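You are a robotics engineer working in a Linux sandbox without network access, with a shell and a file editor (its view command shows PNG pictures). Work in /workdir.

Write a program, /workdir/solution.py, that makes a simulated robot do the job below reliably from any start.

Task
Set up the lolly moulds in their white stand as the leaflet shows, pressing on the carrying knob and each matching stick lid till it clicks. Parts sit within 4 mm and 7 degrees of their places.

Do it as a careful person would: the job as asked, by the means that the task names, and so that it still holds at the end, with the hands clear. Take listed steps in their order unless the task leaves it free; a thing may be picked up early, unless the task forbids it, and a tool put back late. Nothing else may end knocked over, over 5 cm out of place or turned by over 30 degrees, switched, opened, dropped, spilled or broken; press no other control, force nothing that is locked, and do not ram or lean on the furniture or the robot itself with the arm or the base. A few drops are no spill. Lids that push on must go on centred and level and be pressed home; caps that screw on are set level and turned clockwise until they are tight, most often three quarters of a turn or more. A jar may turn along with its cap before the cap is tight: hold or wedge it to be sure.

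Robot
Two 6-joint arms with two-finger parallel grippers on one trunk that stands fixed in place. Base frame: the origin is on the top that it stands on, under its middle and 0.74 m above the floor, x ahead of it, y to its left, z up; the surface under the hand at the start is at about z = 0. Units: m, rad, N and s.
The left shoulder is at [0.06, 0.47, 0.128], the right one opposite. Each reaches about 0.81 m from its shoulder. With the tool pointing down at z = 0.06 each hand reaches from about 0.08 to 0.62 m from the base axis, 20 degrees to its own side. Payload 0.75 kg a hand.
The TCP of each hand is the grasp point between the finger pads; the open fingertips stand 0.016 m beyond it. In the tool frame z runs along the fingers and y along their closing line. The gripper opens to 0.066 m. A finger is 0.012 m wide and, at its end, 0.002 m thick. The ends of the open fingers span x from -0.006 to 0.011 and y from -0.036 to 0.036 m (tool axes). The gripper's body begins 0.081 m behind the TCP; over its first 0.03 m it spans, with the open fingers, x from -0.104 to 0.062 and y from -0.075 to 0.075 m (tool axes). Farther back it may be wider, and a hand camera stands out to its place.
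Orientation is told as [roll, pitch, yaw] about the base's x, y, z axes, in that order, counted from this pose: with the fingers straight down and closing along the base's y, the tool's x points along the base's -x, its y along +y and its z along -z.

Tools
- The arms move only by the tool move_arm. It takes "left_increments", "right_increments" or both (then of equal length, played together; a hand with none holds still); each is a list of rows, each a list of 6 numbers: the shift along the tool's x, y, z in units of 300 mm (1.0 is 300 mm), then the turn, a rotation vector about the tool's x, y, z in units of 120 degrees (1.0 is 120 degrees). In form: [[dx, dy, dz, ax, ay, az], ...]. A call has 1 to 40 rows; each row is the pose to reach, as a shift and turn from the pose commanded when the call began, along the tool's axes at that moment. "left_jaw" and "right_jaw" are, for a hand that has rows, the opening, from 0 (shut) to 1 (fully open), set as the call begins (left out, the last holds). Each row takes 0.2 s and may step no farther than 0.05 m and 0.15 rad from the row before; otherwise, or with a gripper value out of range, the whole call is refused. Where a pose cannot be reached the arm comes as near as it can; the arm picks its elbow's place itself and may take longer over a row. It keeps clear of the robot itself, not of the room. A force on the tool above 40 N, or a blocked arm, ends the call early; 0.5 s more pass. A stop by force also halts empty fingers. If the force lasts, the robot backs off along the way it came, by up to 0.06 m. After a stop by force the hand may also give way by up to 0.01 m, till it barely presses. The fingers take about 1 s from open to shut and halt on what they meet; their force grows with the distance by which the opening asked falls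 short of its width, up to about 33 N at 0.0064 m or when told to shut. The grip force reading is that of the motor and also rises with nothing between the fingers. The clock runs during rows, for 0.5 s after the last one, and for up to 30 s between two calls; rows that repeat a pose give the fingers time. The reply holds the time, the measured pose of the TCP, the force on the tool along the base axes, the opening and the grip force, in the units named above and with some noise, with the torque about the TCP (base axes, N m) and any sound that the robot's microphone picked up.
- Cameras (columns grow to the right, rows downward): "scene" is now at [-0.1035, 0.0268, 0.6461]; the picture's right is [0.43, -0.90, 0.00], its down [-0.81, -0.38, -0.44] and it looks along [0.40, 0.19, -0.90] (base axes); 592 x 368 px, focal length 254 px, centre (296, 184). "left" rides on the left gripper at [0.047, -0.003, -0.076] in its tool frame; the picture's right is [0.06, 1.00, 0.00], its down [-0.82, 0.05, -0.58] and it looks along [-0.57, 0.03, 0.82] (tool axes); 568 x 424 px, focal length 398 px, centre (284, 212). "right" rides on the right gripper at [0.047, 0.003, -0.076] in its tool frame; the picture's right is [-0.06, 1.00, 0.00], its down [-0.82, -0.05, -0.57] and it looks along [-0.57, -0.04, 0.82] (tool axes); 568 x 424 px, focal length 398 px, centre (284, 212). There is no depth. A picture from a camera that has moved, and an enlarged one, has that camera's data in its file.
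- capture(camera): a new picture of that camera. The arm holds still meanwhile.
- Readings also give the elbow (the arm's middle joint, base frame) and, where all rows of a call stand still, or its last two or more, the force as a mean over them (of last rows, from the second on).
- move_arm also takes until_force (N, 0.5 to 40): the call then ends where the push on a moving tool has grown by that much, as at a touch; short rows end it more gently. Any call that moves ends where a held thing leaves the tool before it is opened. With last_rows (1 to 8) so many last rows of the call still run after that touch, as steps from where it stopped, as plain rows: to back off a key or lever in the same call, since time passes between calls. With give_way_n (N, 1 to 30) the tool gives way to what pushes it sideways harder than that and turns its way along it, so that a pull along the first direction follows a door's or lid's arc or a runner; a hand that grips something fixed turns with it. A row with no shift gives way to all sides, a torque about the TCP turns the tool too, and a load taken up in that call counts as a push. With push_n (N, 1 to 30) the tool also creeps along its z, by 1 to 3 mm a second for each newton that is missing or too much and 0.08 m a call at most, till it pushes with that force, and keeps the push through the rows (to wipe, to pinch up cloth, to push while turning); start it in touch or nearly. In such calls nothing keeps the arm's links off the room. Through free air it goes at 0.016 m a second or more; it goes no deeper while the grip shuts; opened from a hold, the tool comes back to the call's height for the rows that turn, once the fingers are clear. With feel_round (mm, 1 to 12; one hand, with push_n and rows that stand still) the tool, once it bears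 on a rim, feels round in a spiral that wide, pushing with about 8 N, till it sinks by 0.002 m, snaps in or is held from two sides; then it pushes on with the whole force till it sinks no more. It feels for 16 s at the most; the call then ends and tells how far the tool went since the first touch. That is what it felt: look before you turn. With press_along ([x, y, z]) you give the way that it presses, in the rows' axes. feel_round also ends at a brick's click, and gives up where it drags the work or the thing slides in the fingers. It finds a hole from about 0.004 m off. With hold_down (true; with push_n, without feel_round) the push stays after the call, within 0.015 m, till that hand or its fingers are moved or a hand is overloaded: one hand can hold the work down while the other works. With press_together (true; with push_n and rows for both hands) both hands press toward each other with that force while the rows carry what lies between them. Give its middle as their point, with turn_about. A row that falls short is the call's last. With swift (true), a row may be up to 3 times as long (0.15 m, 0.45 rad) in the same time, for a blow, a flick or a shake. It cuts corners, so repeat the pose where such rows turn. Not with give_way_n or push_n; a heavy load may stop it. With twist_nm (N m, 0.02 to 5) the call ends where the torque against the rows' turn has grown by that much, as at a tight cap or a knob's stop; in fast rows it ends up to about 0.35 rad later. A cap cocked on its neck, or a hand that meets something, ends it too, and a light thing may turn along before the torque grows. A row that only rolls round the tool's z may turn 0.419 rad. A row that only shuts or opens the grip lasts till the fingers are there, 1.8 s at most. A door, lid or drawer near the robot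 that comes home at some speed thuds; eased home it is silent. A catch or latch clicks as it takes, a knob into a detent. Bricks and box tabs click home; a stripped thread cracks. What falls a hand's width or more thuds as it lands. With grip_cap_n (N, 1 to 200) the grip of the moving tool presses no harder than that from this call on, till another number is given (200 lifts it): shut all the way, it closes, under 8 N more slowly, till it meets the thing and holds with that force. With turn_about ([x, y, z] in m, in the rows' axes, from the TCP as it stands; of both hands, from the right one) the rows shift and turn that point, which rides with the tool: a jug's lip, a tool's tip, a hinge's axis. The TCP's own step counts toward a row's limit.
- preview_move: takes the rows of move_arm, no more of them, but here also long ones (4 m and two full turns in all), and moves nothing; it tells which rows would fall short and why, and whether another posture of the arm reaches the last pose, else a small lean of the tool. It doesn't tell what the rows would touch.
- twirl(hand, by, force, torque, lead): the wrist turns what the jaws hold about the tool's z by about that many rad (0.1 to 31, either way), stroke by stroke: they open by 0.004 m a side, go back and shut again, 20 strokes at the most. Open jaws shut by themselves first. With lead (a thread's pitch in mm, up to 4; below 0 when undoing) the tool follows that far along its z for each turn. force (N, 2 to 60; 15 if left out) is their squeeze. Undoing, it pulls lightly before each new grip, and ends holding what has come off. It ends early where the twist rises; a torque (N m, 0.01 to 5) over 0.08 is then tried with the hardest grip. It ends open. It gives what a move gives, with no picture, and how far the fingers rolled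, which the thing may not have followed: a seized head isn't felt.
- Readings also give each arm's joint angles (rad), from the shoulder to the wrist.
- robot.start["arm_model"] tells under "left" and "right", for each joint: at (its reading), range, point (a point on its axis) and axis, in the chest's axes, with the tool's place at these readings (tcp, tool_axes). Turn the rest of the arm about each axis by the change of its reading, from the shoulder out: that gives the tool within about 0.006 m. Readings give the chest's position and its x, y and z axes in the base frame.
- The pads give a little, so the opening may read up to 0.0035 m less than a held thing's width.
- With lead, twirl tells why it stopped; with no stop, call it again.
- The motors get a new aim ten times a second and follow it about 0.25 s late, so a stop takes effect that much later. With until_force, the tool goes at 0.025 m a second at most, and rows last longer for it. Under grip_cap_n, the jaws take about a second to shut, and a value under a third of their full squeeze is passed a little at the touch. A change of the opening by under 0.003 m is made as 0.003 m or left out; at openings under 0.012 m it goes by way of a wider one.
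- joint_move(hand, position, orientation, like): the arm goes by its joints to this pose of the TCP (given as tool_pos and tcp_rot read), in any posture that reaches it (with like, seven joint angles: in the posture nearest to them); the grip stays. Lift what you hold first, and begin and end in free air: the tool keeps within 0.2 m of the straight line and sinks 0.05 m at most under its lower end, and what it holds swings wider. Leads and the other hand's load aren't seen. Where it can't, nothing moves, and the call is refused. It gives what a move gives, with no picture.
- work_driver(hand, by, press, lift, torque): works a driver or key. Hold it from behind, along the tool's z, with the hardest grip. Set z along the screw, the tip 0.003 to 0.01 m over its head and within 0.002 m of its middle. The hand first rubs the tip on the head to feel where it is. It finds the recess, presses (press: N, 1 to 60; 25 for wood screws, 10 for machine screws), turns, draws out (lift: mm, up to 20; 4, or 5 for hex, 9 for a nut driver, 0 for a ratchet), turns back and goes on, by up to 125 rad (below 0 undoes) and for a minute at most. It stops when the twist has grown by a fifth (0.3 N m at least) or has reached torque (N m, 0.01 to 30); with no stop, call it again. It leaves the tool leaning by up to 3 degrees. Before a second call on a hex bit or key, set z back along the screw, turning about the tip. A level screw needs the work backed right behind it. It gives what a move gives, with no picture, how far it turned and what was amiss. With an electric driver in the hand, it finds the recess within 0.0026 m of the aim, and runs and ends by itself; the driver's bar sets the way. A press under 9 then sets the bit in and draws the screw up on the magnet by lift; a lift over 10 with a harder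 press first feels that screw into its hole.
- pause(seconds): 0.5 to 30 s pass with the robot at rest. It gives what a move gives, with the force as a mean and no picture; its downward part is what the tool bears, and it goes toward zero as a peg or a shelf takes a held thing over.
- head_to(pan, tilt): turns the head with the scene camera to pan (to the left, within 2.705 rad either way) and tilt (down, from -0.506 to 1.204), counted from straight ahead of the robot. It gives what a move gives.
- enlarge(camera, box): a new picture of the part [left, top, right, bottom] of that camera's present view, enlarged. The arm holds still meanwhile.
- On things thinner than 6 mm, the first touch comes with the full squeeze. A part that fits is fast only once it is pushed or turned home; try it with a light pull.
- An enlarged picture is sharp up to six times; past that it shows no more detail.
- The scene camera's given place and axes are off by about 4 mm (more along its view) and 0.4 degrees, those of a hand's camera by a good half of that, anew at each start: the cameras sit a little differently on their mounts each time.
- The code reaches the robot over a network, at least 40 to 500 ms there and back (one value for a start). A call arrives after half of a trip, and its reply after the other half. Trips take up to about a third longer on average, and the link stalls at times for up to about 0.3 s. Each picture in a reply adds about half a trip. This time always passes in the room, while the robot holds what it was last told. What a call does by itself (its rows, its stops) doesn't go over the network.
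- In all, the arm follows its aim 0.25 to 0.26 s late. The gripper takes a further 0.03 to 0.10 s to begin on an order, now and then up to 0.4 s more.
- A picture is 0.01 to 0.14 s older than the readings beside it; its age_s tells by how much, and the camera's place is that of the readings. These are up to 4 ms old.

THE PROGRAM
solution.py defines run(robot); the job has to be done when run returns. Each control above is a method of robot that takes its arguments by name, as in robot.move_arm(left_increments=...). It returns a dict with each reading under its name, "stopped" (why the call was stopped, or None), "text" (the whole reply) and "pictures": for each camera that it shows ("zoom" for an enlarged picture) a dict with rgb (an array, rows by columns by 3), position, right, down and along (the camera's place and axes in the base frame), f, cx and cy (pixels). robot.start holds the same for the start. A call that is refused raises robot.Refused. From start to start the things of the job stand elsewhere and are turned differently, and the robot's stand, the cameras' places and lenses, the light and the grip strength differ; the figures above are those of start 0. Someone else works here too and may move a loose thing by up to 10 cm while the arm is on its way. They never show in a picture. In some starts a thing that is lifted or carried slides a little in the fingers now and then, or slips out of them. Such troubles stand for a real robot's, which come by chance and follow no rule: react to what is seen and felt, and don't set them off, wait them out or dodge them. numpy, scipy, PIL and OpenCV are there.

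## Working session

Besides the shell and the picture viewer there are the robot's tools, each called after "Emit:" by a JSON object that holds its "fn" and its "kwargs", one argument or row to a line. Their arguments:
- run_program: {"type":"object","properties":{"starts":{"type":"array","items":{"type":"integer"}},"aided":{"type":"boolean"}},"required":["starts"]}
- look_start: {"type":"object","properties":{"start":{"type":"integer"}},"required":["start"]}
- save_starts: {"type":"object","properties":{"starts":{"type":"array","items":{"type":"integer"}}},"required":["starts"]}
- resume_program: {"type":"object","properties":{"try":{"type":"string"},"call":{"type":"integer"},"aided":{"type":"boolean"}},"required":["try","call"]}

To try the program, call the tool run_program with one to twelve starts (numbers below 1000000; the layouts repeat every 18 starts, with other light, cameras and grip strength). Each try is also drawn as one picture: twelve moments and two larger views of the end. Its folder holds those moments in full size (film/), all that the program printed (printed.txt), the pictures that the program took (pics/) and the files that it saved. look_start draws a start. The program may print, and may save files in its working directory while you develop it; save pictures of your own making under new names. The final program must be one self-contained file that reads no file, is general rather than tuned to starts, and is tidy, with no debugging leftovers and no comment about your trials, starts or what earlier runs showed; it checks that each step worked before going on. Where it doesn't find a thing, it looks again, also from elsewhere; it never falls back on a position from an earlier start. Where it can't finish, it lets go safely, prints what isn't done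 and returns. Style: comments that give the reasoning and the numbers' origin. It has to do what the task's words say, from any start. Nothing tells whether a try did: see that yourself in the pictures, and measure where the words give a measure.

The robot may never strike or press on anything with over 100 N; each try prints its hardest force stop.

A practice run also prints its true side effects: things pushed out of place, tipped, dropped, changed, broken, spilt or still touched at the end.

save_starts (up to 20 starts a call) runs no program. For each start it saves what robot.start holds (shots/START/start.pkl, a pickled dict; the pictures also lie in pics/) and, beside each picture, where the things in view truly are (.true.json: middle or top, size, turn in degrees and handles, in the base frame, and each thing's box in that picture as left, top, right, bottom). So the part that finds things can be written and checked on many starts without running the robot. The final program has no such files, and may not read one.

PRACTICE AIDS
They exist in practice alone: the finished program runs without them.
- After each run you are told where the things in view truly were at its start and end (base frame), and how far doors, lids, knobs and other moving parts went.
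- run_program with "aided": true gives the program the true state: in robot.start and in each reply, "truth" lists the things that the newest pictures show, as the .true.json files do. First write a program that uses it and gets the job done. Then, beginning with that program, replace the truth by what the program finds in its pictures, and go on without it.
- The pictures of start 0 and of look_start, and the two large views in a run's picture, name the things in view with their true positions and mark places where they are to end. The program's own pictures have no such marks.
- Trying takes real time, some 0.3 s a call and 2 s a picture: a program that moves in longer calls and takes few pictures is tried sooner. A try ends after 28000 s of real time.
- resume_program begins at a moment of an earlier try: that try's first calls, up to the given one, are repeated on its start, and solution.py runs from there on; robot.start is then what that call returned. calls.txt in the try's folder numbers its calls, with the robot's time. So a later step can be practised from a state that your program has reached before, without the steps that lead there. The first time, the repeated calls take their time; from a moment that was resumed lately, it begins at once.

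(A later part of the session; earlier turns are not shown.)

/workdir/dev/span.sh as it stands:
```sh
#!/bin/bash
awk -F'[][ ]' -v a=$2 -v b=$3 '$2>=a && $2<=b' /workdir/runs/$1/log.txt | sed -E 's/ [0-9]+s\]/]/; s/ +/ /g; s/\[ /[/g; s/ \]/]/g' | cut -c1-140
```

Emit:
{"fn": "run_program", "kwargs": {
  "starts": [200,201,202,203,204,205,206,207,208,209,210,211]
}}

```text
start 200: the program ran to its end; ended at 1439 s after 956 calls; force stops 0; side effects: none; picture: runs/032_start200/film.png
truly, at the start (base frame, m): lolly stand middle [0.135, 0.212, 0.032], turned -83.0 degrees; pink lolly mould middle [0.346, 0.308, 0.043], turned 100.0 degrees; yellow lolly mould middle [0.195, 0.399, 0.043], turned 96.0 degrees; teal lolly mould middle [0.302, 0.37, 0.043], turned 78.0 degrees; teal lolly mould middle [0.3, 0.464, 0.043], turned -54.0 degrees; yellow lolly mould middle [0.29, 0.538, 0.043], turned 20.0 degrees; pink lolly mould middle [0.274, 0.223, 0.043], turned 54.0 degrees; pink stick lid middle [0.411, -0.082, 0.017], turned 123.0 degrees; yellow stick lid middle [0.329, -0.089, 0.017], turned -180.0 degrees; teal stick lid middle [0.133, 0.032, 0.017], turned 52.0 degrees; teal stick lid middle [0.409, 0.11, 0.017], turned 43.0 degrees; yellow stick lid middle [0.392, 0.186, 0.017], turned -142.0 degrees; pink stick lid middle [0.187, -0.11, 0.017], turned -36.0 degrees; carrying knob middle [0.337, 0.107, 0.013], turned 108.0 degrees; pressing board middle [0.423, -0.5, 0.021], turned -90.0 degrees; guide post middle [0.363, -0.302, 0.099], turned -90.0 degrees
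truly, at the end (base frame, m): lolly stand middle [0.127, 0.2, 0.032], turned -85.0 degrees; pink lolly mould middle [0.173, 0.154, 0.049], turned 95.0 degrees; yellow lolly mould middle [0.084, 0.198, 0.049], turned 95.0 degrees; teal lolly mould middle [0.087, 0.148, 0.049], turned -85.0 degrees; teal lolly mould middle [0.165, 0.255, 0.049], turned 95.0 degrees; yellow lolly mould middle [0.169, 0.204, 0.049], turned -85.0 degrees; pink lolly mould middle [0.079, 0.247, 0.049], turned -85.0 degrees; pink stick lid middle [0.079, 0.247, 0.085], turned -85.0 degrees; yellow stick lid middle [0.169, 0.204, 0.085], turned 95.0 degrees; teal stick lid middle [0.165, 0.255, 0.085], turned 95.0 degrees; teal stick lid middle [0.087, 0.148, 0.085], turned 95.0 degrees; yellow stick lid middle [0.084, 0.198, 0.085], turned 95.0 degrees; pink stick lid middle [0.173, 0.154, 0.085], turned 96.0 degrees; carrying knob middle [0.127, 0.2, 0.102], turned -8.0 degrees; guide post middle [0.363, -0.302, 0.099], turned -90.0 degrees; guide post middle [0.363, -0.238, 0.099], turned -90.0 degrees
The knob, the six moulds and their lids are in place.

start 201: the program ran to its end; ended at 1233 s after 946 calls; force stops 0; side effects: none; picture: runs/032_start201/film.png
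truly, at the start (base frame, m): lolly stand middle [0.284, -0.014, 0.032], turned -82.0 degrees; pink lolly mould middle [0.246, 0.22, 0.043], turned 75.0 degrees; yellow lolly mould middle [0.411, 0.056, 0.043], turned 5.0 degrees; teal lolly mould middle [0.127, -0.009, 0.043], turned 36.0 degrees; teal lolly mould middle [0.306, 0.408, 0.043], turned 57.0 degrees; yellow lolly mould middle [0.426, 0.214, 0.043], turned 45.0 degrees; pink lolly mould middle [0.059, 0.277, 0.043], turned 164.0 degrees; pink stick lid middle [0.112, -0.072, 0.017], turned 88.0 degrees; yellow stick lid middle [0.164, -0.153, 0.017], turned -104.0 degrees; teal stick lid middle [0.262, -0.143, 0.017], turned 145.0 degrees; teal stick lid middle [0.279, -0.283, 0.017], turned -79.0 degrees; yellow stick lid middle [0.375, -0.291, 0.017], turned -36.0 degrees; pink stick lid middle [0.103, -0.173, 0.017], turned -61.0 degrees; carrying knob middle [0.144, -0.268, 0.014], turned -158.0 degrees; drying holder middle [0.315, -0.201, 0.035], turned -82.0 degrees; lolly set leaflet middle [0.579, 0.034, 0.133], turned -89.0 degrees
truly, at the end (base frame, m): lolly stand middle [0.277, -0.008, 0.032], turned -86.0 degrees; pink lolly mould middle [0.323, -0.055, 0.049], turned 94.0 degrees; yellow lolly mould middle [0.233, -0.01, 0.049], turned 94.0 degrees; teal lolly mould middle [0.315, 0.046, 0.049], turned 94.0 degrees; teal lolly mould middle [0.237, -0.062, 0.049], turned 95.0 degrees; yellow lolly mould middle [0.319, -0.005, 0.049], turned -85.0 degrees; pink lolly mould middle [0.231, 0.038, 0.049], turned 94.0 degrees; pink stick lid middle [0.323, -0.055, 0.085], turned -86.0 degrees; yellow stick lid middle [0.319, -0.005, 0.085], turned 94.0 degrees; teal stick lid middle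 [0.237, -0.062, 0.085], turned 94.0 degrees; teal stick lid middle [0.315, 0.046, 0.085], turned -86.0 degrees; yellow stick lid middle [0.233, -0.01, 0.085], turned 94.0 degrees; pink stick lid middle [0.231, 0.038, 0.085], turned 94.0 degrees; carrying knob middle [0.277, -0.008, 0.102], turned 92.0 degrees; guide post middle [0.363, -0.438, 0.099], turned -90.0 degrees; guide post middle [0.363, -0.502, 0.099], turned -90.0 degrees
The knob, the six moulds and their lids are in place.

start 202: the program ran to its end; ended at 3205 s after 1901 calls; force stops 2, the hardest at 43 N; side effects: none; picture: runs/032_start202/film.png
truly, at the start (base frame, m): lolly stand middle [0.353, 0.17, 0.032], turned -90.0 degrees; pink lolly mould middle [0.576, 0.46, 0.043], turned 113.0 degrees; yellow lolly mould middle [0.413, 0.314, 0.043], turned 80.0 degrees; teal lolly mould middle [0.228, 0.27, 0.043], turned -42.0 degrees; teal lolly mould middle [0.263, 0.375, 0.043], turned 161.0 degrees; yellow lolly mould middle [0.405, 0.452, 0.043], turned -107.0 degrees; pink lolly mould middle [0.227, 0.477, 0.043], turned -66.0 degrees; pink stick lid middle [0.212, -0.135, 0.017], turned -161.0 degrees; yellow stick lid middle [0.226, 0.123, 0.017], turned 122.0 degrees; teal stick lid middle [0.476, 0.178, 0.017], turned -75.0 degrees; teal stick lid middle [0.49, 0.066, 0.017], turned 52.0 degrees; yellow stick lid middle [0.153, -0.029, 0.017], turned -104.0 degrees; pink stick lid middle [0.571, -0.144, 0.017], turned -12.0 degrees; carrying knob middle [0.47, -0.195, 0.014], turned -138.0 degrees; guide post middle [0.413, -0.352, 0.099], turned -90.0 degrees; press base middle [0.353, -0.55, 0.02], turned -90.0 degrees
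truly, at the end (base frame, m): lolly stand middle [0.302, 0.1, 0.032], turned -108.0 degrees; pink lolly mould middle [0.184, -0.003, 0.011], turned -40.0 degrees; yellow lolly mould middle [0.343, 0.086, 0.05], turned 72.0 degrees; teal lolly mould middle [0.359, 0.135, 0.05], turned -107.0 degrees; teal lolly mould middle [0.121, 0.12, 0.013], turned -71.0 degrees; yellow lolly mould middle [0.262, 0.112, 0.05], turned -108.0 degrees; pink lolly mould middle [0.329, 0.038, 0.049], turned -108.0 degrees; pink stick lid middle [0.345, 0.033, 0.092], turned -19.0 degrees; yellow stick lid middle [0.258, 0.101, 0.084], turned -108.0 degrees; teal stick lid middle [0.362, 0.144, 0.085], turned -107.0 degrees; teal stick lid middle [0.101, 0.15, 0.015], turned 123.0 degrees; yellow stick lid middle [0.34, 0.075, 0.084], turned 72.0 degrees; pink stick lid middle [0.092, -0.155, 0.022], turned 140.0 degrees; carrying knob middle [0.302, 0.1, 0.102], turned -45.0 degrees; guide post middle [0.413, -0.352, 0.099], turned -90.0 degrees; guide post middle [0.413, -0.288, 0.099], turned -90.0 degrees
Traceback (most recent call last):
  File "solution.py", line 2615, in g
    r = f(self, *a, **k)
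  File "solution.py", line 1827, in send
    reply = self.robot.move_arm(**options)
  File "solution.py", line 2601, in g
    if _st['calls'] > 1900: raise RuntimeError('dev bound')
                            ^^^^^^^^^^^^^^^^^^^^^^^^^^^^^^^
RuntimeError: dev bound

start 203: the program ran to its end; ended at 995 s after 791 calls; force stops 0; side effects: none; picture: runs/032_start203/film.png
truly, at the start (base frame, m): lolly stand middle [0.375, 0.169, 0.032], turned 152.0 degrees; pink lolly mould middle [0.574, 0.428, 0.043], turned -10.0 degrees; yellow lolly mould middle [0.395, 0.429, 0.043], turned 71.0 degrees; teal lolly mould middle [0.398, 0.336, 0.043], turned 28.0 degrees; teal lolly mould middle [0.236, 0.414, 0.043], turned -58.0 degrees; yellow lolly mould middle [0.224, 0.258, 0.043], turned 86.0 degrees; pink lolly mould middle [0.324, 0.346, 0.043], turned 105.0 degrees; pink stick lid middle [0.33, -0.105, 0.017], turned -89.0 degrees; yellow stick lid middle [0.146, 0.038, 0.017], turned 148.0 degrees; teal stick lid middle [0.428, -0.178, 0.017], turned 122.0 degrees; teal stick lid middle [0.48, -0.112, 0.017], turned 39.0 degrees; yellow stick lid middle [0.174, -0.084, 0.017], turned 65.0 degrees; pink stick lid middle [0.312, -0.205, 0.017], turned 83.0 degrees; carrying knob middle [0.259, -0.112, 0.014], turned -28.0 degrees; drying holder middle [0.35, -0.038, 0.035], turned -91.0 degrees; guide post middle [0.413, -0.288, 0.099], turned -90.0 degrees
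truly, at the end (base frame, m): lolly stand middle [0.374, 0.17, 0.032], turned 150.0 degrees; pink lolly mould middle [0.438, 0.183, 0.049], turned -30.0 degrees; yellow lolly mould middle [0.395, 0.208, 0.049], turned -30.0 degrees; teal lolly mould middle [0.397, 0.108, 0.049], turned -30.0 degrees; teal lolly mould middle [0.353, 0.232, 0.049], turned -30.0 degrees; yellow lolly mould middle [0.353, 0.133, 0.049], turned -30.0 degrees; pink lolly mould middle [0.309, 0.158, 0.049], turned -30.0 degrees; pink stick lid middle [0.438, 0.183, 0.085], turned -30.0 degrees; yellow stick lid middle [0.353, 0.133, 0.085], turned 151.0 degrees; teal stick lid middle [0.397, 0.108, 0.085], turned -30.0 degrees; teal stick lid middle [0.353, 0.232, 0.085], turned -30.0 degrees; yellow stick lid middle [0.395, 0.208, 0.085], turned 150.0 degrees; pink stick lid middle [0.309, 0.158, 0.085], turned -29.0 degrees; carrying knob middle [0.374, 0.17, 0.102], turned -73.0 degrees; guide post middle [0.413, -0.352, 0.099], turned -90.0 degrees; guide post middle [0.413, -0.288, 0.099], turned -90.0 degrees
The knob, the six moulds and their lids are in place.

start 204: the program ran to its end; ended at 1185 s after 816 calls; force stops 0; side effects: none; picture: runs/032_start204/film.png
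truly, at the start (base frame, m): lolly stand middle [0.352, 0.037, 0.032], turned -37.0 degrees; pink lolly mould middle [0.461, 0.306, 0.043], turned 113.0 degrees; yellow lolly mould middle [0.32, 0.326, 0.043], turned 87.0 degrees; teal lolly mould middle [0.179, 0.26, 0.043], turned -146.0 degrees; teal lolly mould middle [0.251, 0.271, 0.043], turned -98.0 degrees; yellow lolly mould middle [0.176, 0.097, 0.043], turned -153.0 degrees; pink lolly mould middle [0.288, 0.202, 0.043], turned -45.0 degrees; pink stick lid middle [0.201, -0.101, 0.017], turned 95.0 degrees; yellow stick lid middle [0.285, -0.299, 0.017], turned 150.0 degrees; teal stick lid middle [0.137, -0.152, 0.017], turned 98.0 degrees; teal stick lid middle [0.429, -0.271, 0.017], turned -9.0 degrees; yellow stick lid middle [0.216, -0.279, 0.017], turned 45.0 degrees; pink stick lid middle [0.33, -0.17, 0.064], turned 0.0 degrees; carrying knob middle [0.14, 0.0, 0.014], turned 8.0 degrees; drying holder middle [0.308, -0.17, 0.035], turned -90.0 degrees; lolly set leaflet middle [0.577, 0.02, 0.133], turned -90.0 degrees
truly, at the end (base frame, m): lolly stand middle [0.348, 0.041, 0.032], turned -37.0 degrees; pink lolly mould middle [0.414, 0.045, 0.049], turned 143.0 degrees; yellow lolly mould middle [0.322, 0.005, 0.049], turned 143.0 degrees; teal lolly mould middle [0.362, -0.023, 0.049], turned 143.0 degrees; teal lolly mould middle [0.334, 0.106, 0.049], turned -37.0 degrees; yellow lolly mould middle [0.372, 0.075, 0.049], turned 143.0 degrees; pink lolly mould middle [0.282, 0.037, 0.049], turned 143.0 degrees; pink stick lid middle [0.414, 0.045, 0.085], turned -37.0 degrees; yellow stick lid middle [0.372, 0.075, 0.085], turned 143.0 degrees; teal stick lid middle [0.334,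 0.106, 0.085], turned -37.0 degrees; teal stick lid middle [0.362, -0.023, 0.085], turned 143.0 degrees; yellow stick lid middle [0.322, 0.005, 0.085], turned 143.0 degrees; pink stick lid middle [0.282, 0.037, 0.085], turned 143.0 degrees; carrying knob middle [0.348, 0.041, 0.102], turned 173.0 degrees; guide post middle [0.363, -0.438, 0.099], turned -90.0 degrees; guide post middle [0.363, -0.502, 0.099], turned -90.0 degrees
The knob, the six moulds and their lids are in place.

start 205: the program ran to its end; ended at 1342 s after 874 calls; force stops 0; side effects: none; picture: runs/032_start205/film.png
truly, at the start (base frame, m): lolly stand middle [0.353, 0.22, 0.032], turned -90.0 degrees; pink lolly mould middle [0.208, 0.301, 0.043], turned -91.0 degrees; yellow lolly mould middle [0.192, 0.239, 0.043], turned -123.0 degrees; teal lolly mould middle [0.352, 0.535, 0.043], turned -75.0 degrees; teal lolly mould middle [0.349, 0.364, 0.043], turned -174.0 degrees; yellow lolly mould middle [0.421, 0.44, 0.043], turned -59.0 degrees; pink lolly mould middle [0.204, 0.417, 0.043], turned -107.0 degrees; pink stick lid middle [0.419, -0.117, 0.017], turned 41.0 degrees; yellow stick lid middle [0.485, 0.202, 0.017], turned -70.0 degrees; teal stick lid middle [0.166, -0.059, 0.017], turned 9.0 degrees; teal stick lid middle [0.273, 0.1, 0.017], turned 109.0 degrees; yellow stick lid middle [0.419, -0.044, 0.017], turned -157.0 degrees; pink stick lid middle [0.189, 0.148, 0.017], turned -127.0 degrees; carrying knob middle [0.236, -0.074, 0.013], turned -70.0 degrees; press base middle [0.353, -0.5, 0.02], turned -90.0 degrees; guide post middle [0.413, -0.302, 0.099], turned -90.0 degrees
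truly, at the end (base frame, m): lolly stand middle [0.351, 0.228, 0.032], turned -92.0 degrees; pink lolly mould middle [0.392, 0.177, 0.049], turned -92.0 degrees; yellow lolly mould middle [0.307, 0.23, 0.049], turned -92.0 degrees; teal lolly mould middle [0.396, 0.275, 0.049], turned -92.0 degrees; teal lolly mould middle [0.306, 0.18, 0.049], turned -92.0 degrees; yellow lolly mould middle [0.394, 0.225, 0.049], turned -92.0 degrees; pink lolly mould middle [0.309, 0.28, 0.049], turned 88.0 degrees; pink stick lid middle [0.392, 0.177, 0.085], turned 88.0 degrees; yellow stick lid middle [0.307, 0.23, 0.085], turned 88.0 degrees; teal stick lid middle [0.396, 0.275, 0.085], turned 88.0 degrees; teal stick lid middle [0.306, 0.18, 0.085], turned 88.0 degrees; yellow stick lid middle [0.394, 0.225, 0.085], turned 89.0 degrees; pink stick lid middle [0.309, 0.28, 0.085], turned 88.0 degrees; carrying knob middle [0.351, 0.228, 0.102], turned 109.0 degrees; guide post middle [0.413, -0.302, 0.099], turned -90.0 degrees; press base middle [0.353, -0.5, 0.02], turned -90.0 degrees
The knob, the six moulds and their lids are in place.

start 206: the program ran to its end; ended at 1096 s after 837 calls; force stops 0; side effects: none; picture: runs/032_start206/film.png
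truly, at the start (base frame, m): lolly stand middle [0.32, 0.15, 0.032], turned -2.0 degrees; pink lolly mould middle [0.159, 0.363, 0.043], turned -18.0 degrees; yellow lolly mould middle [0.382, 0.365, 0.043], turned 77.0 degrees; teal lolly mould middle [0.326, 0.305, 0.043], turned 92.0 degrees; teal lolly mould middle [0.145, 0.133, 0.043], turned -94.0 degrees; yellow lolly mould middle [0.191, 0.221, 0.043], turned 92.0 degrees; pink lolly mould middle [0.115, -0.001, 0.043], turned 79.0 degrees; pink stick lid middle [0.093, 0.184, 0.017], turned -32.0 degrees; yellow stick lid middle [0.382, -0.177, 0.021], turned -124.0 degrees; teal stick lid middle [0.211, -0.194, 0.017], turned -18.0 degrees; teal stick lid middle [0.237, -0.032, 0.017], turned 16.0 degrees; yellow stick lid middle [0.305, -0.168, 0.022], turned -97.0 degrees; pink stick lid middle [0.063, -0.129, 0.017], turned 162.0 degrees; carrying knob middle [0.411, -0.283, 0.014], turned 123.0 degrees; drying holder middle [0.272, -0.124, 0.035], turned -91.0 degrees; lolly set leaflet middle [0.566, 0.055, 0.133], turned -88.0 degrees
truly, at the end (base frame, m): lolly stand middle [0.312, 0.148, 0.032], turned -2.0 degrees; pink lolly mould middle [0.363, 0.19, 0.049], turned -2.0 degrees; yellow lolly mould middle [0.314, 0.192, 0.049], turned -2.0 degrees; teal lolly mould middle [0.264, 0.193, 0.049], turned 177.0 degrees; teal lolly mould middle [0.36, 0.102, 0.049], turned 178.0 degrees; yellow lolly mould middle [0.31, 0.106, 0.049], turned 177.0 degrees; pink lolly mould middle [0.261, 0.107, 0.049], turned -2.0 degrees; pink stick lid middle [0.363, 0.19, 0.085], turned -3.0 degrees; yellow stick lid middle [0.31, 0.106, 0.085], turned -2.0 degrees; teal stick lid middle [0.264, 0.193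, 0.085], turned -3.0 degrees; teal stick lid middle [0.36, 0.102, 0.085], turned -2.0 degrees; yellow stick lid middle [0.314, 0.192, 0.085], turned 177.0 degrees; pink stick lid middle [0.261, 0.107, 0.085], turned -2.0 degrees; carrying knob middle [0.312, 0.148, 0.102], turned 62.0 degrees; guide post middle [0.363, -0.452, 0.099], turned -90.0 degrees; guide post middle [0.363, -0.388, 0.099], turned -90.0 degrees
The knob, the six moulds and their lids are in place.

start 207: the program ran to its end; ended at 1435 s after 891 calls; force stops 0; side effects: none; picture: runs/032_start207/film.png
truly, at the start (base frame, m): lolly stand middle [0.37, -0.017, 0.032], turned -173.0 degrees; pink lolly mould middle [0.073, 0.247, 0.043], turned -139.0 degrees; yellow lolly mould middle [0.057, 0.324, 0.043], turned 93.0 degrees; teal lolly mould middle [0.325, 0.125, 0.043], turned -107.0 degrees; teal lolly mould middle [0.158, 0.288, 0.043], turned -107.0 degrees; yellow lolly mould middle [0.432, 0.157, 0.043], turned -33.0 degrees; pink lolly mould middle [0.22, 0.026, 0.043], turned 21.0 degrees; pink stick lid middle [0.204, -0.283, 0.017], turned -27.0 degrees; yellow stick lid middle [0.116, -0.111, 0.017], turned 53.0 degrees; teal stick lid middle [0.105, 0.121, 0.017], turned 170.0 degrees; teal stick lid middle [0.32, -0.212, 0.015], turned 88.0 degrees; yellow stick lid middle [0.161, 0.022, 0.017], turned -14.0 degrees; pink stick lid middle [0.372, -0.294, 0.017], turned -50.0 degrees; carrying knob middle [0.274, -0.289, 0.013], turned 47.0 degrees; drying holder middle [0.289, -0.164, 0.035], turned -88.0 degrees; lolly set leaflet middle [0.583, 0.04, 0.133], turned -91.0 degrees
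truly, at the end (base frame, m): lolly stand middle [0.366, -0.013, 0.032], turned -168.0 degrees; pink lolly mould middle [0.405, 0.04, 0.049], turned 12.0 degrees; yellow lolly mould middle [0.356, 0.03, 0.049], turned -168.0 degrees; teal lolly mould middle [0.423, -0.044, 0.049], turned -168.0 degrees; teal lolly mould middle [0.309, 0.018, 0.049], turned -168.0 degrees; yellow lolly mould middle [0.374, -0.056, 0.049], turned 12.0 degrees; pink lolly mould middle [0.326, -0.065, 0.049], turned 12.0 degrees; pink stick lid middle [0.326, -0.065, 0.085], turned 12.0 degrees; yellow stick lid middle [0.356, 0.03, 0.085], turned -168.0 degrees; teal stick lid middle [0.423, -0.044, 0.085], turned 11.0 degrees; teal stick lid middle [0.309, 0.018, 0.085], turned 12.0 degrees; yellow stick lid middle [0.374, -0.056, 0.085], turned -168.0 degrees; pink stick lid middle [0.405, 0.04, 0.085], turned 12.0 degrees; carrying knob middle [0.366, -0.013, 0.102], turned 165.0 degrees; guide post middle [0.363, -0.438, 0.099], turned -90.0 degrees; guide post middle [0.363, -0.502, 0.099], turned -90.0 degrees
The knob, the six moulds and their lids are in place.

start 208: the program ran to its end; ended at 1022 s after 763 calls; force stops 0; side effects: none; picture: runs/032_start208/film.png
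truly, at the start (base frame, m): lolly stand middle [0.36, 0.092, 0.032], turned 153.0 degrees; pink lolly mould middle [0.202, 0.202, 0.043], turned 70.0 degrees; yellow lolly mould middle [0.198, 0.104, 0.043], turned -47.0 degrees; teal lolly mould middle [0.26, 0.288, 0.043], turned -36.0 degrees; teal lolly mould middle [0.557, 0.262, 0.043], turned -75.0 degrees; yellow lolly mould middle [0.329, 0.286, 0.043], turned -65.0 degrees; pink lolly mould middle [0.399, 0.276, 0.043], turned -34.0 degrees; pink stick lid middle [0.178, -0.246, 0.017], turned 159.0 degrees; yellow stick lid middle [0.411, -0.225, 0.017], turned 176.0 degrees; teal stick lid middle [0.137, -0.157, 0.017], turned -115.0 degrees; teal stick lid middle [0.456, -0.148, 0.017], turned -52.0 degrees; yellow stick lid middle [0.116, -0.043, 0.017], turned 106.0 degrees; pink stick lid middle [0.334, -0.11, 0.064], turned 20.0 degrees; carrying knob middle [0.296, -0.228, 0.014], turned 48.0 degrees; drying holder middle [0.314, -0.117, 0.035], turned -70.0 degrees; lolly set leaflet middle [0.632, -0.017, 0.133], turned -91.0 degrees
truly, at the end (base frame, m): lolly stand middle [0.371, 0.087, 0.032], turned 154.0 degrees; pink lolly mould middle [0.435, 0.106, 0.049], turned 154.0 degrees; yellow lolly mould middle [0.389, 0.127, 0.049], turned 155.0 degrees; teal lolly mould middle [0.346, 0.148, 0.049], turned 154.0 degrees; teal lolly mould middle [0.398, 0.026, 0.049], turned -26.0 degrees; yellow lolly mould middle [0.353, 0.049, 0.049], turned -26.0 degrees; pink lolly mould middle [0.307, 0.07, 0.049], turned -26.0 degrees; pink stick lid middle [0.307, 0.07, 0.085], turned -26.0 degrees; yellow stick lid middle [0.353, 0.049, 0.085], turned 154.0 degrees; teal stick lid middle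 [0.346, 0.148, 0.085], turned 154.0 degrees; teal stick lid middle [0.398, 0.026, 0.085], turned 154.0 degrees; yellow stick lid middle [0.389, 0.127, 0.085], turned -25.0 degrees; pink stick lid middle [0.435, 0.106, 0.085], turned -26.0 degrees; carrying knob middle [0.371, 0.087, 0.102], turned 93.0 degrees; guide post middle [0.413, -0.452, 0.099], turned -90.0 degrees; guide post middle [0.413, -0.388, 0.099], turned -90.0 degrees
The knob, the six moulds and their lids are in place.

start 209: the program ran to its end; ended at 1409 s after 786 calls; force stops 0; side effects: none; picture: runs/032_start209/film.png
truly, at the start (base frame, m): lolly stand middle [0.113, 0.164, 0.032], turned 172.0 degrees; pink lolly mould middle [0.246, 0.088, 0.043], turned 179.0 degrees; yellow lolly mould middle [0.185, -0.081, 0.043], turned 138.0 degrees; teal lolly mould middle [0.413, 0.309, 0.043], turned 11.0 degrees; teal lolly mould middle [0.112, 0.028, 0.043], turned 128.0 degrees; yellow lolly mould middle [0.391, 0.235, 0.043], turned -37.0 degrees; pink lolly mould middle [0.266, 0.212, 0.043], turned -54.0 degrees; pink stick lid middle [0.381, 0.089, 0.017], turned -145.0 degrees; yellow stick lid middle [0.421, -0.009, 0.017], turned 163.0 degrees; teal stick lid middle [0.094, -0.163, 0.017], turned 177.0 degrees; teal stick lid middle [0.279, -0.106, 0.015], turned -137.0 degrees; yellow stick lid middle [0.252, -0.278, 0.017], turned -35.0 degrees; pink stick lid middle [0.449, -0.238, 0.017], turned 170.0 degrees; carrying knob middle [0.379, -0.252, 0.013], turned -103.0 degrees; drying holder middle [0.308, -0.17, 0.035], turned -90.0 degrees; lolly set leaflet middle [0.577, 0.02, 0.133], turned -90.0 degrees
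truly, at the end (base frame, m): lolly stand middle [0.122, 0.17, 0.032], turned 166.0 degrees; pink lolly mould middle [0.182, 0.2, 0.049], turned -14.0 degrees; yellow lolly mould middle [0.134, 0.212, 0.049], turned 166.0 degrees; teal lolly mould middle [0.161, 0.116, 0.049], turned -14.0 degrees; teal lolly mould middle [0.085, 0.224, 0.049], turned 166.0 degrees; yellow lolly mould middle [0.113, 0.129, 0.049], turned 166.0 degrees; pink lolly mould middle [0.062, 0.141, 0.049], turned -14.0 degrees; pink stick lid middle [0.062, 0.141, 0.085], turned 166.0 degrees; yellow stick lid middle [0.134, 0.212, 0.085], turned -14.0 degrees; teal stick lid middle [0.161, 0.116, 0.085], turned -14.0 degrees; teal stick lid middle [0.085, 0.224, 0.085], turned 165.0 degrees; yellow stick lid middle [0.113, 0.129, 0.085], turned -14.0 degrees; pink stick lid middle [0.182, 0.2, 0.085], turned 166.0 degrees; carrying knob middle [0.122, 0.17, 0.102], turned 126.0 degrees; guide post middle [0.363, -0.438, 0.099], turned -90.0 degrees; guide post middle [0.363, -0.502, 0.099], turned -90.0 degrees
The knob, the six moulds and their lids are in place.

start 210: the program ran to its end; ended at 1234 s after 886 calls; force stops 0; side effects: none; picture: runs/032_start210/film.png
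truly, at the start (base frame, m): lolly stand middle [0.282, -0.019, 0.032], turned 96.0 degrees; pink lolly mould middle [0.275, 0.166, 0.043], turned 61.0 degrees; yellow lolly mould middle [0.105, 0.204, 0.043], turned -57.0 degrees; teal lolly mould middle [0.288, 0.288, 0.043], turned 127.0 degrees; teal lolly mould middle [0.13, 0.049, 0.043], turned 46.0 degrees; yellow lolly mould middle [0.424, 0.01, 0.043], turned 77.0 degrees; pink lolly mould middle [0.181, 0.282, 0.043], turned 139.0 degrees; pink stick lid middle [0.288, -0.268, 0.017], turned -48.0 degrees; yellow stick lid middle [0.415, -0.258, 0.017], turned 35.0 degrees; teal stick lid middle [0.171, -0.1, 0.017], turned -25.0 degrees; teal stick lid middle [0.319, -0.35, 0.017], turned -159.0 degrees; yellow stick lid middle [0.183, -0.31, 0.017], turned 168.0 degrees; pink stick lid middle [0.122, -0.233, 0.017], turned -26.0 degrees; carrying knob middle [0.201, -0.264, 0.013], turned -65.0 degrees; drying holder middle [0.296, -0.174, 0.035], turned -87.0 degrees; lolly set leaflet middle [0.584, 0.031, 0.133], turned -90.0 degrees
truly, at the end (base frame, m): lolly stand middle [0.27, -0.01, 0.032], turned 96.0 degrees; pink lolly mould middle [0.318, -0.056, 0.049], turned 96.0 degrees; yellow lolly mould middle [0.313, -0.005, 0.049], turned 97.0 degrees; teal lolly mould middle [0.307, 0.043, 0.049], turned -84.0 degrees; teal lolly mould middle [0.233, -0.066, 0.049], turned -83.0 degrees; yellow lolly mould middle [0.227, -0.016, 0.049], turned 97.0 degrees; pink lolly mould middle [0.221, 0.035, 0.049], turned -84.0 degrees; pink stick lid middle [0.318, -0.056, 0.085], turned -84.0 degrees; yellow stick lid middle [0.313, -0.005, 0.085], turned -83.0 degrees; teal stick lid middle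 [0.307, 0.043, 0.085], turned 97.0 degrees; teal stick lid middle [0.233, -0.066, 0.085], turned 97.0 degrees; yellow stick lid middle [0.227, -0.016, 0.085], turned 97.0 degrees; pink stick lid middle [0.221, 0.035, 0.085], turned -83.0 degrees; carrying knob middle [0.27, -0.01, 0.102], turned 56.0 degrees; guide post middle [0.363, -0.438, 0.099], turned -90.0 degrees; guide post middle [0.363, -0.502, 0.099], turned -90.0 degrees
The knob, the six moulds and their lids are in place.

start 211: the program ran to its end; ended at 1116 s after 854 calls; force stops 0; side effects: none; picture: runs/032_start211/film.png
truly, at the start (base frame, m): lolly stand middle [0.379, 0.212, 0.032], turned -156.0 degrees; pink lolly mould middle [0.147, 0.309, 0.043], turned 96.0 degrees; yellow lolly mould middle [0.1, 0.186, 0.043], turned -80.0 degrees; teal lolly mould middle [0.255, 0.06, 0.043], turned 85.0 degrees; teal lolly mould middle [0.155, 0.113, 0.043], turned 26.0 degrees; yellow lolly mould middle [0.27, 0.414, 0.043], turned -141.0 degrees; pink lolly mould middle [0.422, 0.399, 0.043], turned -176.0 degrees; pink stick lid middle [0.471, -0.047, 0.014], turned -161.0 degrees; yellow stick lid middle [0.372, -0.22, 0.017], turned -99.0 degrees; teal stick lid middle [0.329, -0.278, 0.017], turned -73.0 degrees; teal stick lid middle [0.456, -0.21, 0.017], turned -140.0 degrees; yellow stick lid middle [0.194, -0.015, 0.017], turned 4.0 degrees; pink stick lid middle [0.326, -0.041, 0.017], turned 66.0 degrees; carrying knob middle [0.282, -0.185, 0.014], turned -18.0 degrees; drying holder middle [0.338, -0.122, 0.035], turned -93.0 degrees; lolly set leaflet middle [0.617, 0.052, 0.133], turned -93.0 degrees
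truly, at the end (base frame, m): lolly stand middle [0.385, 0.208, 0.032], turned -155.0 degrees; pink lolly mould middle [0.412, 0.268, 0.049], turned -155.0 degrees; yellow lolly mould middle [0.403, 0.169, 0.049], turned -156.0 degrees; teal lolly mould middle [0.322, 0.227, 0.049], turned -155.0 degrees; teal lolly mould middle [0.448, 0.191, 0.049], turned 25.0 degrees; yellow lolly mould middle [0.366, 0.248, 0.049], turned -155.0 degrees; pink lolly mould middle [0.358, 0.149, 0.049], turned 25.0 degrees; pink stick lid middle [0.412, 0.268, 0.085], turned -155.0 degrees; yellow stick lid middle [0.403, 0.169, 0.085], turned -155.0 degrees; teal stick lid middle [0.448, 0.191, 0.085], turned 26.0 degrees; teal stick lid middle [0.322, 0.227, 0.085], turned 25.0 degrees; yellow stick lid middle [0.366, 0.248, 0.085], turned -155.0 degrees; pink stick lid middle [0.358, 0.149, 0.085], turned 25.0 degrees; carrying knob middle [0.385, 0.208, 0.102], turned 23.0 degrees; guide post middle [0.413, -0.452, 0.099], turned -90.0 degrees; guide post middle [0.413, -0.388, 0.099], turned -90.0 degrees
The knob, the six moulds and their lids are in place.
```

```bash
cd /workdir; grep -nE "SETBACK|LAY|CARRY|INSPECT|^\[[0-9]+ [0-9]+s\] (teal|pink|yellow|white)|ENTERED" runs/032_start202/log.txt | sed -E 's/^[0-9]+://; s/ [0-9]+s\]/]/; s/ +/ /g' | cut -c1-130 | head -110
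```

```text
[25] white knob piR(z38 w18 a90 c0.5) [ 475. -196. 15.]
[34] white knob taL(z92 w28 a0 c3.4) [ 474. -196. 104.]
[49] white knob puL(z95 w28 a1 c0.0) [207. -13. 180.]
[90] ENTERED white knob 34 at [-0.8 -0.6 5.4] tilt [-3.8 5.2] yaw -60.2
[102] pink mould piL(z75 w24 a0 c1.3 out2) [229. 479. 43.]
[110] pink mould puL(z73 w24 a1 c0.8) [227. 478. 113.]
[133] ENTERED pink mould 17 at [-1. -0.9 30.1] tilt [ 2.3 -0.6] yaw 0.1
[143] yellow mould piL(z75 w24 a0 c1.3 out2) [416. 317. 43.]
[151] yellow mould puL(z73 w24 a1 c1.6) [416. 316. 112.]
[183] ENTERED yellow mould 25 at [ 1.6 -4.5 29.3] tilt [-2. -0.3] yaw -0.8
[186] SETBACK the stand has gone
[193] yellow mould puL(z71 w24 a1 c4.5) [399. 173. 111.]
[220] ENTERED yellow mould 21 at [-0.5 -1.4 30.8] tilt [3.6 1.8] yaw -0.6
[223] SETBACK the stand has gone
[230] yellow mould puL(z72 w24 a6 c7.9) [394. 177. 114.]
[257] ENTERED yellow mould 22 at [ 0.4 -2.1 28.8] tilt [-2.3 -0.1] yaw 0.1
[260] SETBACK the stand has gone
[267] yellow mould taR(z25 w22 a90 c3.9) [394. 187. 113.]
[284] yellow mould taL(z75 w24 a0 c3.7) [196. -3. 180.]
[299] yellow mould puL(z79 w24 a0 c1.1) [200. -4. 175.]
[327] ENTERED yellow mould 21 at [ 1.3 -5.2 29.8] tilt [-1.8 0. ] yaw -0.5
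[337] teal mould piL(z75 w24 a0 c1.0 out2) [229. 271. 43.]
[346] teal mould puL(z73 w24 a1 c2.6) [228. 272. 111.]
[375] ENTERED teal mould 23 at [-1.3 -1.6 30. ] tilt [ 1.8 -0.9] yaw 0.3
[385] teal mould piL(z75 w24 a0 c1.3 out2) [264. 377. 43.]
[394] teal mould puL(z73 w24 a0 c0.7) [265. 376. 113.]
[439] ENTERED teal mould 39 at [-1.4 -3.9 28.2] tilt [-1.7 -0.6] yaw -0.9
[449] yellow mould piL(z75 w24 a0 c1.3 out2) [406. 456. 42.]
[457] yellow mould puL(z74 w24 a1 c2.1) [406. 457. 113.]
[503] ENTERED yellow mould 41 at [ 0.8 -0.6 27.3] tilt [2.9 0.1] yaw 0.8
[513] pink mould piL(z75 w48 a0 c2.1 out2) [579. 465. 43.]
[522] pink mould puL(z72 w48 a1 c1.1) [575. 466. 114.]
[548] ENTERED pink mould 21 at [ 2.2 1.6 30.4] tilt [ 0.6 -0.3] yaw 0.3
[558] pink lid piR(z-27 w11 a90 c0.8) [ 216. -136. 17.]
[569] pink lid taL(z17 w11 a0 c3.4) [ 194. -139. 105.]
[584] pink lid puL(z16 w11 a1 c1.3) [202. -3. 187.]
[606] ENTERED pink lid 14 at [-6.1 -3.2 4. ] tilt [-0.3 -4.7] yaw -1.5
[618] yellow lid piR(z-27 w11 a75 c2.0) [156. -30. 16.]
[630] yellow lid taL(z17 w11 a0 c3.3) [146. -70. 98.]
[645] yellow lid puL(z16 w11 a1 c1.6) [199. 1. 188.]
[667] ENTERED yellow lid 13 at [ 6.2 -5.2 4.5] tilt [3. 3.1] yaw -0.9
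[678] teal lid piL(z-42 w11 a105 c3.2) [478. 180. 16.]
[687] LAY teal lid
[700] teal lid piR(z-27 w11 a90 c0.8) [ 132. -150. 17.]
[712] teal lid taL(z17 w11 a0 c3.4) [ 134. -169. 106.]
[728] teal lid puL(z18 w11 a1 c0.7) [204. -1. 187.]
[749] ENTERED teal lid 12 at [4. 0.1 4.1] tilt [1.2 0.6] yaw -0.7
[762] teal lid piL(z-27 w11 a90 c3.1) [493. 68. 17.]
[771] teal lid taR(z23 w20 a45 c5.4) [488. 94. 102.]
[786] teal lid puR(z24 w20 a46 c5.6) [267. 3. 246.]
[804] ENTERED teal lid 9 at [-0.6 -1.2 2.9] tilt [ 2. -1.3] yaw 0.2
[815] yellow lid piR(z-42 w11 a105 c4.3) [228. 124. 16.]
[823] yellow lid taL(z17 w11 a0 c3.6) [216. 109. 105.]
[824] SETBACK the yellow lid has slipped from the right hand
[830] yellow lid piL(z28 w20 a60 c3.1) [158. -74. 13.]
[833] SETBACK the yellow lid has been moved
[837] yellow lid piR(z-27 w11 a90 c0.7) [155. -73. 18.]
[846] yellow lid taL(z17 w11 a0 c3.4) [162. -55. 102.]
[860] yellow lid puL(z17 w11 a0 c1.4) [202. -3. 185.]
[903] ENTERED yellow lid 35 at [ 2.5 -3.2 3.9] tilt [1. 3.5] yaw -0.3
[915] pink lid piR(z-27 w11 a120 c1.5) [ 575. -141. 18.]
[925] pink lid taL(z17 w11 a0 c3.7) [ 548. -136. 101.]
[939] pink lid puL(z19 w11 a1 c0.4) [269. -2. 248.]
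[964] ENTERED pink lid 17 at [-6.8 3.8 4.1] tilt [-1.4 -5.8] yaw 2.0
[986] SETBACK the stand has gone
[1016] INSPECT 13 calls 16 open ['pink lid', 'teal lid', 'teal lid', 'pink lid'] worst (np.float64(1.7), 'pink mould')
[1027] teal lid piR(z-2 w10 a90 c8.2 out2) [312. 91. 30.]
[1030] SETBACK the teal lid isn't where it was
[1057] CARRY caL(z92 w28 a0 c0.0) [-0.1 -0.1 0. ]
[1076] CARRY caL(z92 w28 a0 c0.0) [-0.1 -0.1 0. ]
[1102] CARRY caL(z92 w28 a0 c0.0) [0.1 0.1 0. ]
[1146] CARRY caL(z92 w28 a0 c0.0) [0.1 0.1 0. ]
[1166] CARRY caL(z92 w28 a0 c0.0) [-0.1 -0.1 0. ]
[1183] pink lid piL(z32 w20 a45 c8.2 out2) [277. 165. 64.]
[1185] SETBACK the pink lid has been moved
[1189] pink lid piL(z32 w20 a45 c8.3 out2) [270. 157. 71.]
[1200] LAY pink lid
[1232] SETBACK the hands find no way to the white stand
[1236] teal lid piL(z22 w20 a0 c4.6 out2) [261. 58. 75.]
[1247] teal lid puL(z21 w20 a3 c4.0) [265. 58. 195.]
[1251] SETBACK the left arm hasn't arrived
[1254] teal lid taR(z-27 w11 a90 c3.4) [356. 58. 214.]
[1267] SETBACK the fingers shut to 0 mm on the teal lid
[1272] teal lid taR(z-27 w11 a90 c3.3) [187. 11. 146.]
[1283] SETBACK the fingers shut to 0 mm on the teal lid
[1288] teal lid taR(z-27 w11 a90 c3.3) [199. 12. 172.]
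[1304] SETBACK the fingers shut to 0 mm on the teal lid
[1309] teal lid taR(z-27 w11 a90 c3.4) [200. 12. 176.]
[1322] SETBACK the fingers shut to 0 mm on the teal lid
[1327] teal lid taR(z-27 w11 a90 c3.3) [196. 12. 172.]
[1341] SETBACK the fingers shut to 0 mm on the teal lid
[1346] LAY teal lid
[1389] pink lid piR(z-27 w11 a90 c1.9) [ 140. -105. 14.]
[1395] SETBACK a move of the right arm ended early (stopped in row 6 (right hand): the force on the tool passed its limit at 40 N 
[1400] pink lid piR(z-42 w11 a90 c1.1) [ 138. -104. 18.]
[1406] SETBACK a move of the right arm ended early (stopped in row 6 (right hand): the force on the tool passed its limit at 43 N 
[1411] pink lid piR(z2 w54 a90 c2.0) [140. -97. 17.]
[1422] pink lid taL(z17 w11 a0 c3.4) [ 138. -100. 104.]
[1438] pink lid puL(z17 w11 a1 c0.9) [209. -13. 179.]
[1442] SETBACK the white stand isn't where it was
[1448] pink lid puL(z18 w11 a1 c3.7) [252. 76. 223.]
[1477] ENTERED pink lid 22 at [-2.9 0.1 2.2] tilt [ 0.1 -1.8] yaw -0.1
[1486] SETBACK the pink lid doesn't click
[1489] pink lid puL(z16 w11 a3 c7.3) [271. 146. 158.]
[1496] SETBACK the stick of the pink lid has met something
[1499] pink lid taR(z-27 w11 a90 c3.4) [265. 149. 146.]
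[1517] SETBACK the fingers shut to 0 mm on the pink lid
[1521] pink lid taR(z-27 w11 a90 c3.4) [198. 5. 163.]
[1533] SETBACK something is in the way of the right hand
[1536] LAY pink lid
```

View /workdir/runs/032_start202/film.png

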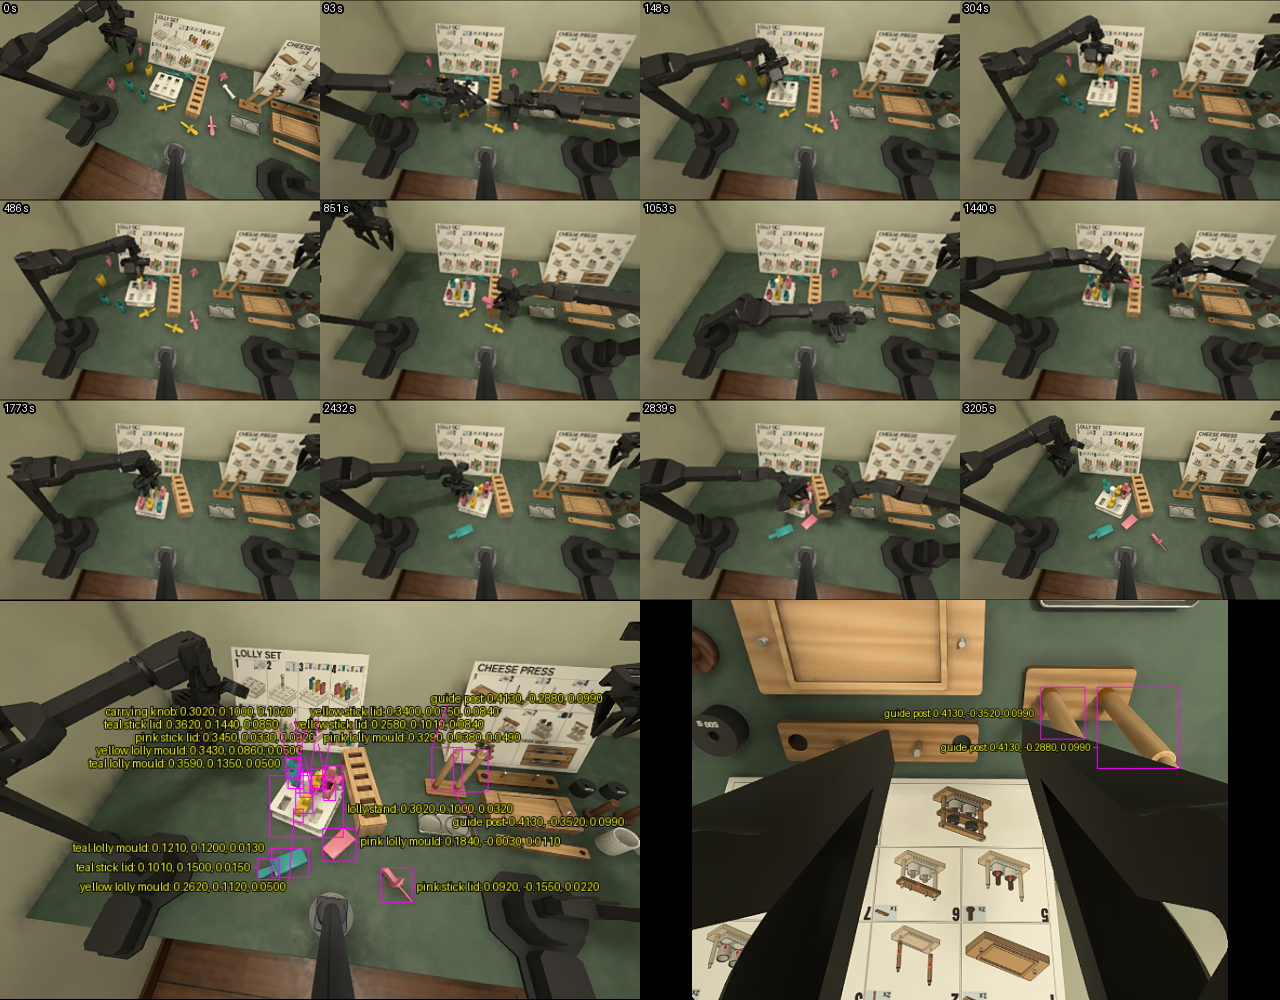

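```bash
cd /workdir; dev/span.sh 032_start202 180 194 | cut -c1-170; echo; dev/span.sh 032_start202 964 1030 | cut -c1-200; ls runs/032_start202 | grep -E "^o(18[0-9]|9[7-9][0-9]|10[0-2][0-9])_" | tr '\n' ' '
```

```text
[181] RIGHT True [8.7 21.8 -7.3] -> [8.5 22.5 -14.2] n 3 at [3.4 -1.5 29.8] tilt [0.6 -0.3] yaw -0.4 F [-5.4 4.1 -0.8]
[182] look left 5 S yellow mould: 0.71 [3.8 0.2 0.4][-0.1 2.6 -0.]
[183] look scene 7 S yellow mould: 0.87 [-0.1 -0. 0.1][0. -0. -0.]
[183] ENTERED yellow mould 25 at [1.6 -4.5 29.3] tilt [-2. -0.3] yaw -0.8
[184] mv l len 28 err [0.2 -0.3 0.5] 0.6deg F [0.9 -1.8 2.5]
[185] look left 3 white stand LOST; yellow mould: 0.73 [-2.6 -0.4 0.1][0.2 -1.1 -0.5]
[186] look scene 3 yellow mould: unseen
[186] regain yellow mould False [0. 0. 0.] [0. 0. 0.]
[186] SETBACK the stand has gone
[187] jaws l 0 -> 22.2
[188] mv l len 63 err [-0.3 1.6 -2.4] 0.3deg F [0.5 1.6 -3.9]
[189] look left 2 yellow mould: 0.89 [-2. 0.8 -0.1][-0.4 -1.5 0.2]
[193] look scene 11 yellow mould: 0.69 [0.5 0. -0.8][-0. 0. 0.]
[193] search scene [('white stand', array([356., 174., 34.]))]
[193] yellow mould puL(z71 w24 a1 c4.5) [399. 173. 111.]
[194] mv l len 72 err [-4.2 0.1 -2.7] 0.7deg F [-0.9 0.9 -4.4]

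[964] look scene 10 S pink lid: 0.90 [-0.1 -0. 0.1][0. -0.1 0.1]
[964] ENTERED pink lid 17 at [-6.8 3.8 4.1] tilt [-1.4 -5.8] yaw 2.0
[965] mv l len 11 err [0.1 -0.5 2.3] 0.6deg F [2.9 -4.9 5.3]
[965] before press [2.9 -4.9 5.3] at [-0.5 -0.3 2.3] tilt [-0.4 -0.2] yaw -0.2 False
[966] press F [1.2 -2.3 9.9] at [-0.3 0.1 2.] tilt [-0.3 -0.1] yaw -0.2 
[967] reply None F [-1.7 -1.2 14.8] {'heard': 'snap'}
[967] press F [-1.7 -1.2 14.8] at [-0.7 1.4 0.9] tilt [0.2 -0.2] yaw -0.1 CLICK
[969] jaws l 0.025 -> 24.9
[970] mv l len 60 err [0.7 0.3 -2.7] 0.5deg F [-1. -0.5 -4.]
[971] look left 4 pink lid: 0.99 [0.5 -0. 0.][-0.1 -0.6 -0.1]
[975] look scene 13 S pink lid: 0.99 [-0. 0.1 0.3][0. 0.1 0.2]
[976] mv l len 264 err [-0.5 -0.1 0.9] 0.4deg F [0.3 0.2 -5.1]
[977] look scene 13 S pink lid: 0.80 [-0. 0. -0.][-0.2 0.4 -0.1]
[978] mv l len 285 err [-3. 1.8 -0.3] 0.2deg F [-6.9 7.4 -3.8]
[979] look left 8 S pink lid: 0.46 [-0. -0.1 -0.1][-0. -0. -0.]
[980] mv l len 47 err [3.7 0.2 0.2] 0.3deg F [6. -6.4 3.]
[981] look left 7 S pink lid: unseen
[982] mv l len 99 err [0.7 -1.1 0.6] 0.2deg F [4.2 -4. 0.1]
[983] look left 8 S pink lid: 0.72 [-0. 0. 0.2][0.1 0. -0.]
[984] mv l len 253 err [-1.7 0.2 -0.1] 0.2deg F [-0.1 -0.6 -3.4]
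[985] mv r len 601 err [-1.9 -0.4 -2.9] 0.4deg F [-3. -7.9 -1.1]
[986] look right 7 white stand LOST
[986] SETBACK the stand has gone
[990] look scene 1 
[990] search scene [('white stand', False)]
[991] mv r len 599 err [-2.3 -0.2 1.4] 0.4deg F [5.1 2.4 4.9]
[995] look scene 1 
[995] search scene [('white stand', False)]
[996] look scene 1 
[996] search scene [('white stand', False)]
[997] mv l len 276 err [-0.8 0.2 2.] 0.4deg F [-6.8 7.2 -3.]
[998] look left 1 
[998] search left [('white stand', False)]
[999] mv l len 81 err [2.8 0.7 -1.2] 0.4deg F [5.4 -6.7 2.4]
[1000] look left 0 
[1000] search left [('white stand', array([350., 192., 34.]))]
[1001] mv l len 341 err [-0.3 -0.4 -1.6] 0.1deg F [4.4 -1.4 4.]
[1002] look scene 2 S pink lid: unseen
[1003] mv l len 291 err [-0.2 0.3 0.4] 0.2deg F [-6.1 7.3 -3.3]
[1004] look left 1 pink lid: unseen
[1005] mv l len 46 err [1.8 1.2 0.4] 0.3deg F [7.1 -7. 3.2]
[1006] look left 2 S pink lid: unseen
[1007] mv l len 99 err [-0.1 -2.8 -0.1] 0.3deg F [6.1 -5.7 1.7]
[1008] look left 1 pink lid: unseen
[1009] mv l len 263 err [-0.1 0.3 1.8] 0.4deg F [0.4 -0.5 -1.6]
[1010] mv r len 591 err [1.1 2.9 -4.3] 0.3deg F [-2.6 -9.6 -1.7]
[1011] look right 0 pink lid: unseen
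[1012] mv r len 94 err [1.8 -1.1 2.8] 0.5deg F [-6.5 -9.2 -2.4]
[1013] look right 1 S pink lid: unseen
[1014] mv r len 98 err [-1.1 -0.1 1.5] 0.4deg F [-2. -8.1 -1.5]
[1015] look right 2 S pink lid: unseen
[1016] mv r len 603 err [-0.1 -2.9 1.3] 0.3deg F [5.5 0.9 4.6]
[1016] INSPECT 13 calls 16 open ['pink lid', 'teal lid', 'teal lid', 'pink lid'] worst (np.float64(1.7), 'pink mould')
[1020] look scene 2 S 
[1020] search scene [('teal lid', array([312., 159., 65.])), ('teal lid', False), ('pink lid', array([317., 263., 65.])), ('pink lid', array
[1024] look scene 4 S pink lid: unseen
[1024] search scene [('teal lid', False)]
[1025] look scene 4 S pink lid: unseen
[1025] search scene [('teal lid', False)]
[1026] mv l len 277 err [-1.3 1.1 -1.2] 0.1deg F [-0.3 0.5 1.1]
[1027] look left 2 pink lid: unseen
[1027] search left [('teal lid', array([312., 91., 30.]))]
[1027] teal lid piR(z-2 w10 a90 c8.2 out2) [312. 91. 30.]
[1028] mv l len 275 err [1.6 -0.1 1.8] 0.1deg F [0.2 -1.4 -2.4]
[1029] mv r len 586 err [-4.3 1.3 -2.8] 0.4deg F [1.1 3. 3.4]
[1030] look right 1 S teal lid LOST
[1030] SETBACK the teal lid isn't where it was
o1000_left.jpg o1002_scene.jpg o1004_left.jpg o1006_left.jpg o1008_left.jpg o1011_right.jpg o1013_right.jpg o1015_right.jpg o1020_scene.jpg o1024_scene.jpg o1025_scene.jpg o1027_left.jpg o182_left.jpg o183_scene.jpg o185_left.jpg o186_scene.jpg o189_left.jpg o971_left.jpg o975_scene.jpg o977_scene.jpg o979_left.jpg o981_left.jpg o983_left.jpg o986_right.jpg o990_scene.jpg o995_scene.jpg o996_scene.jpg o998_left.jpg 
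```

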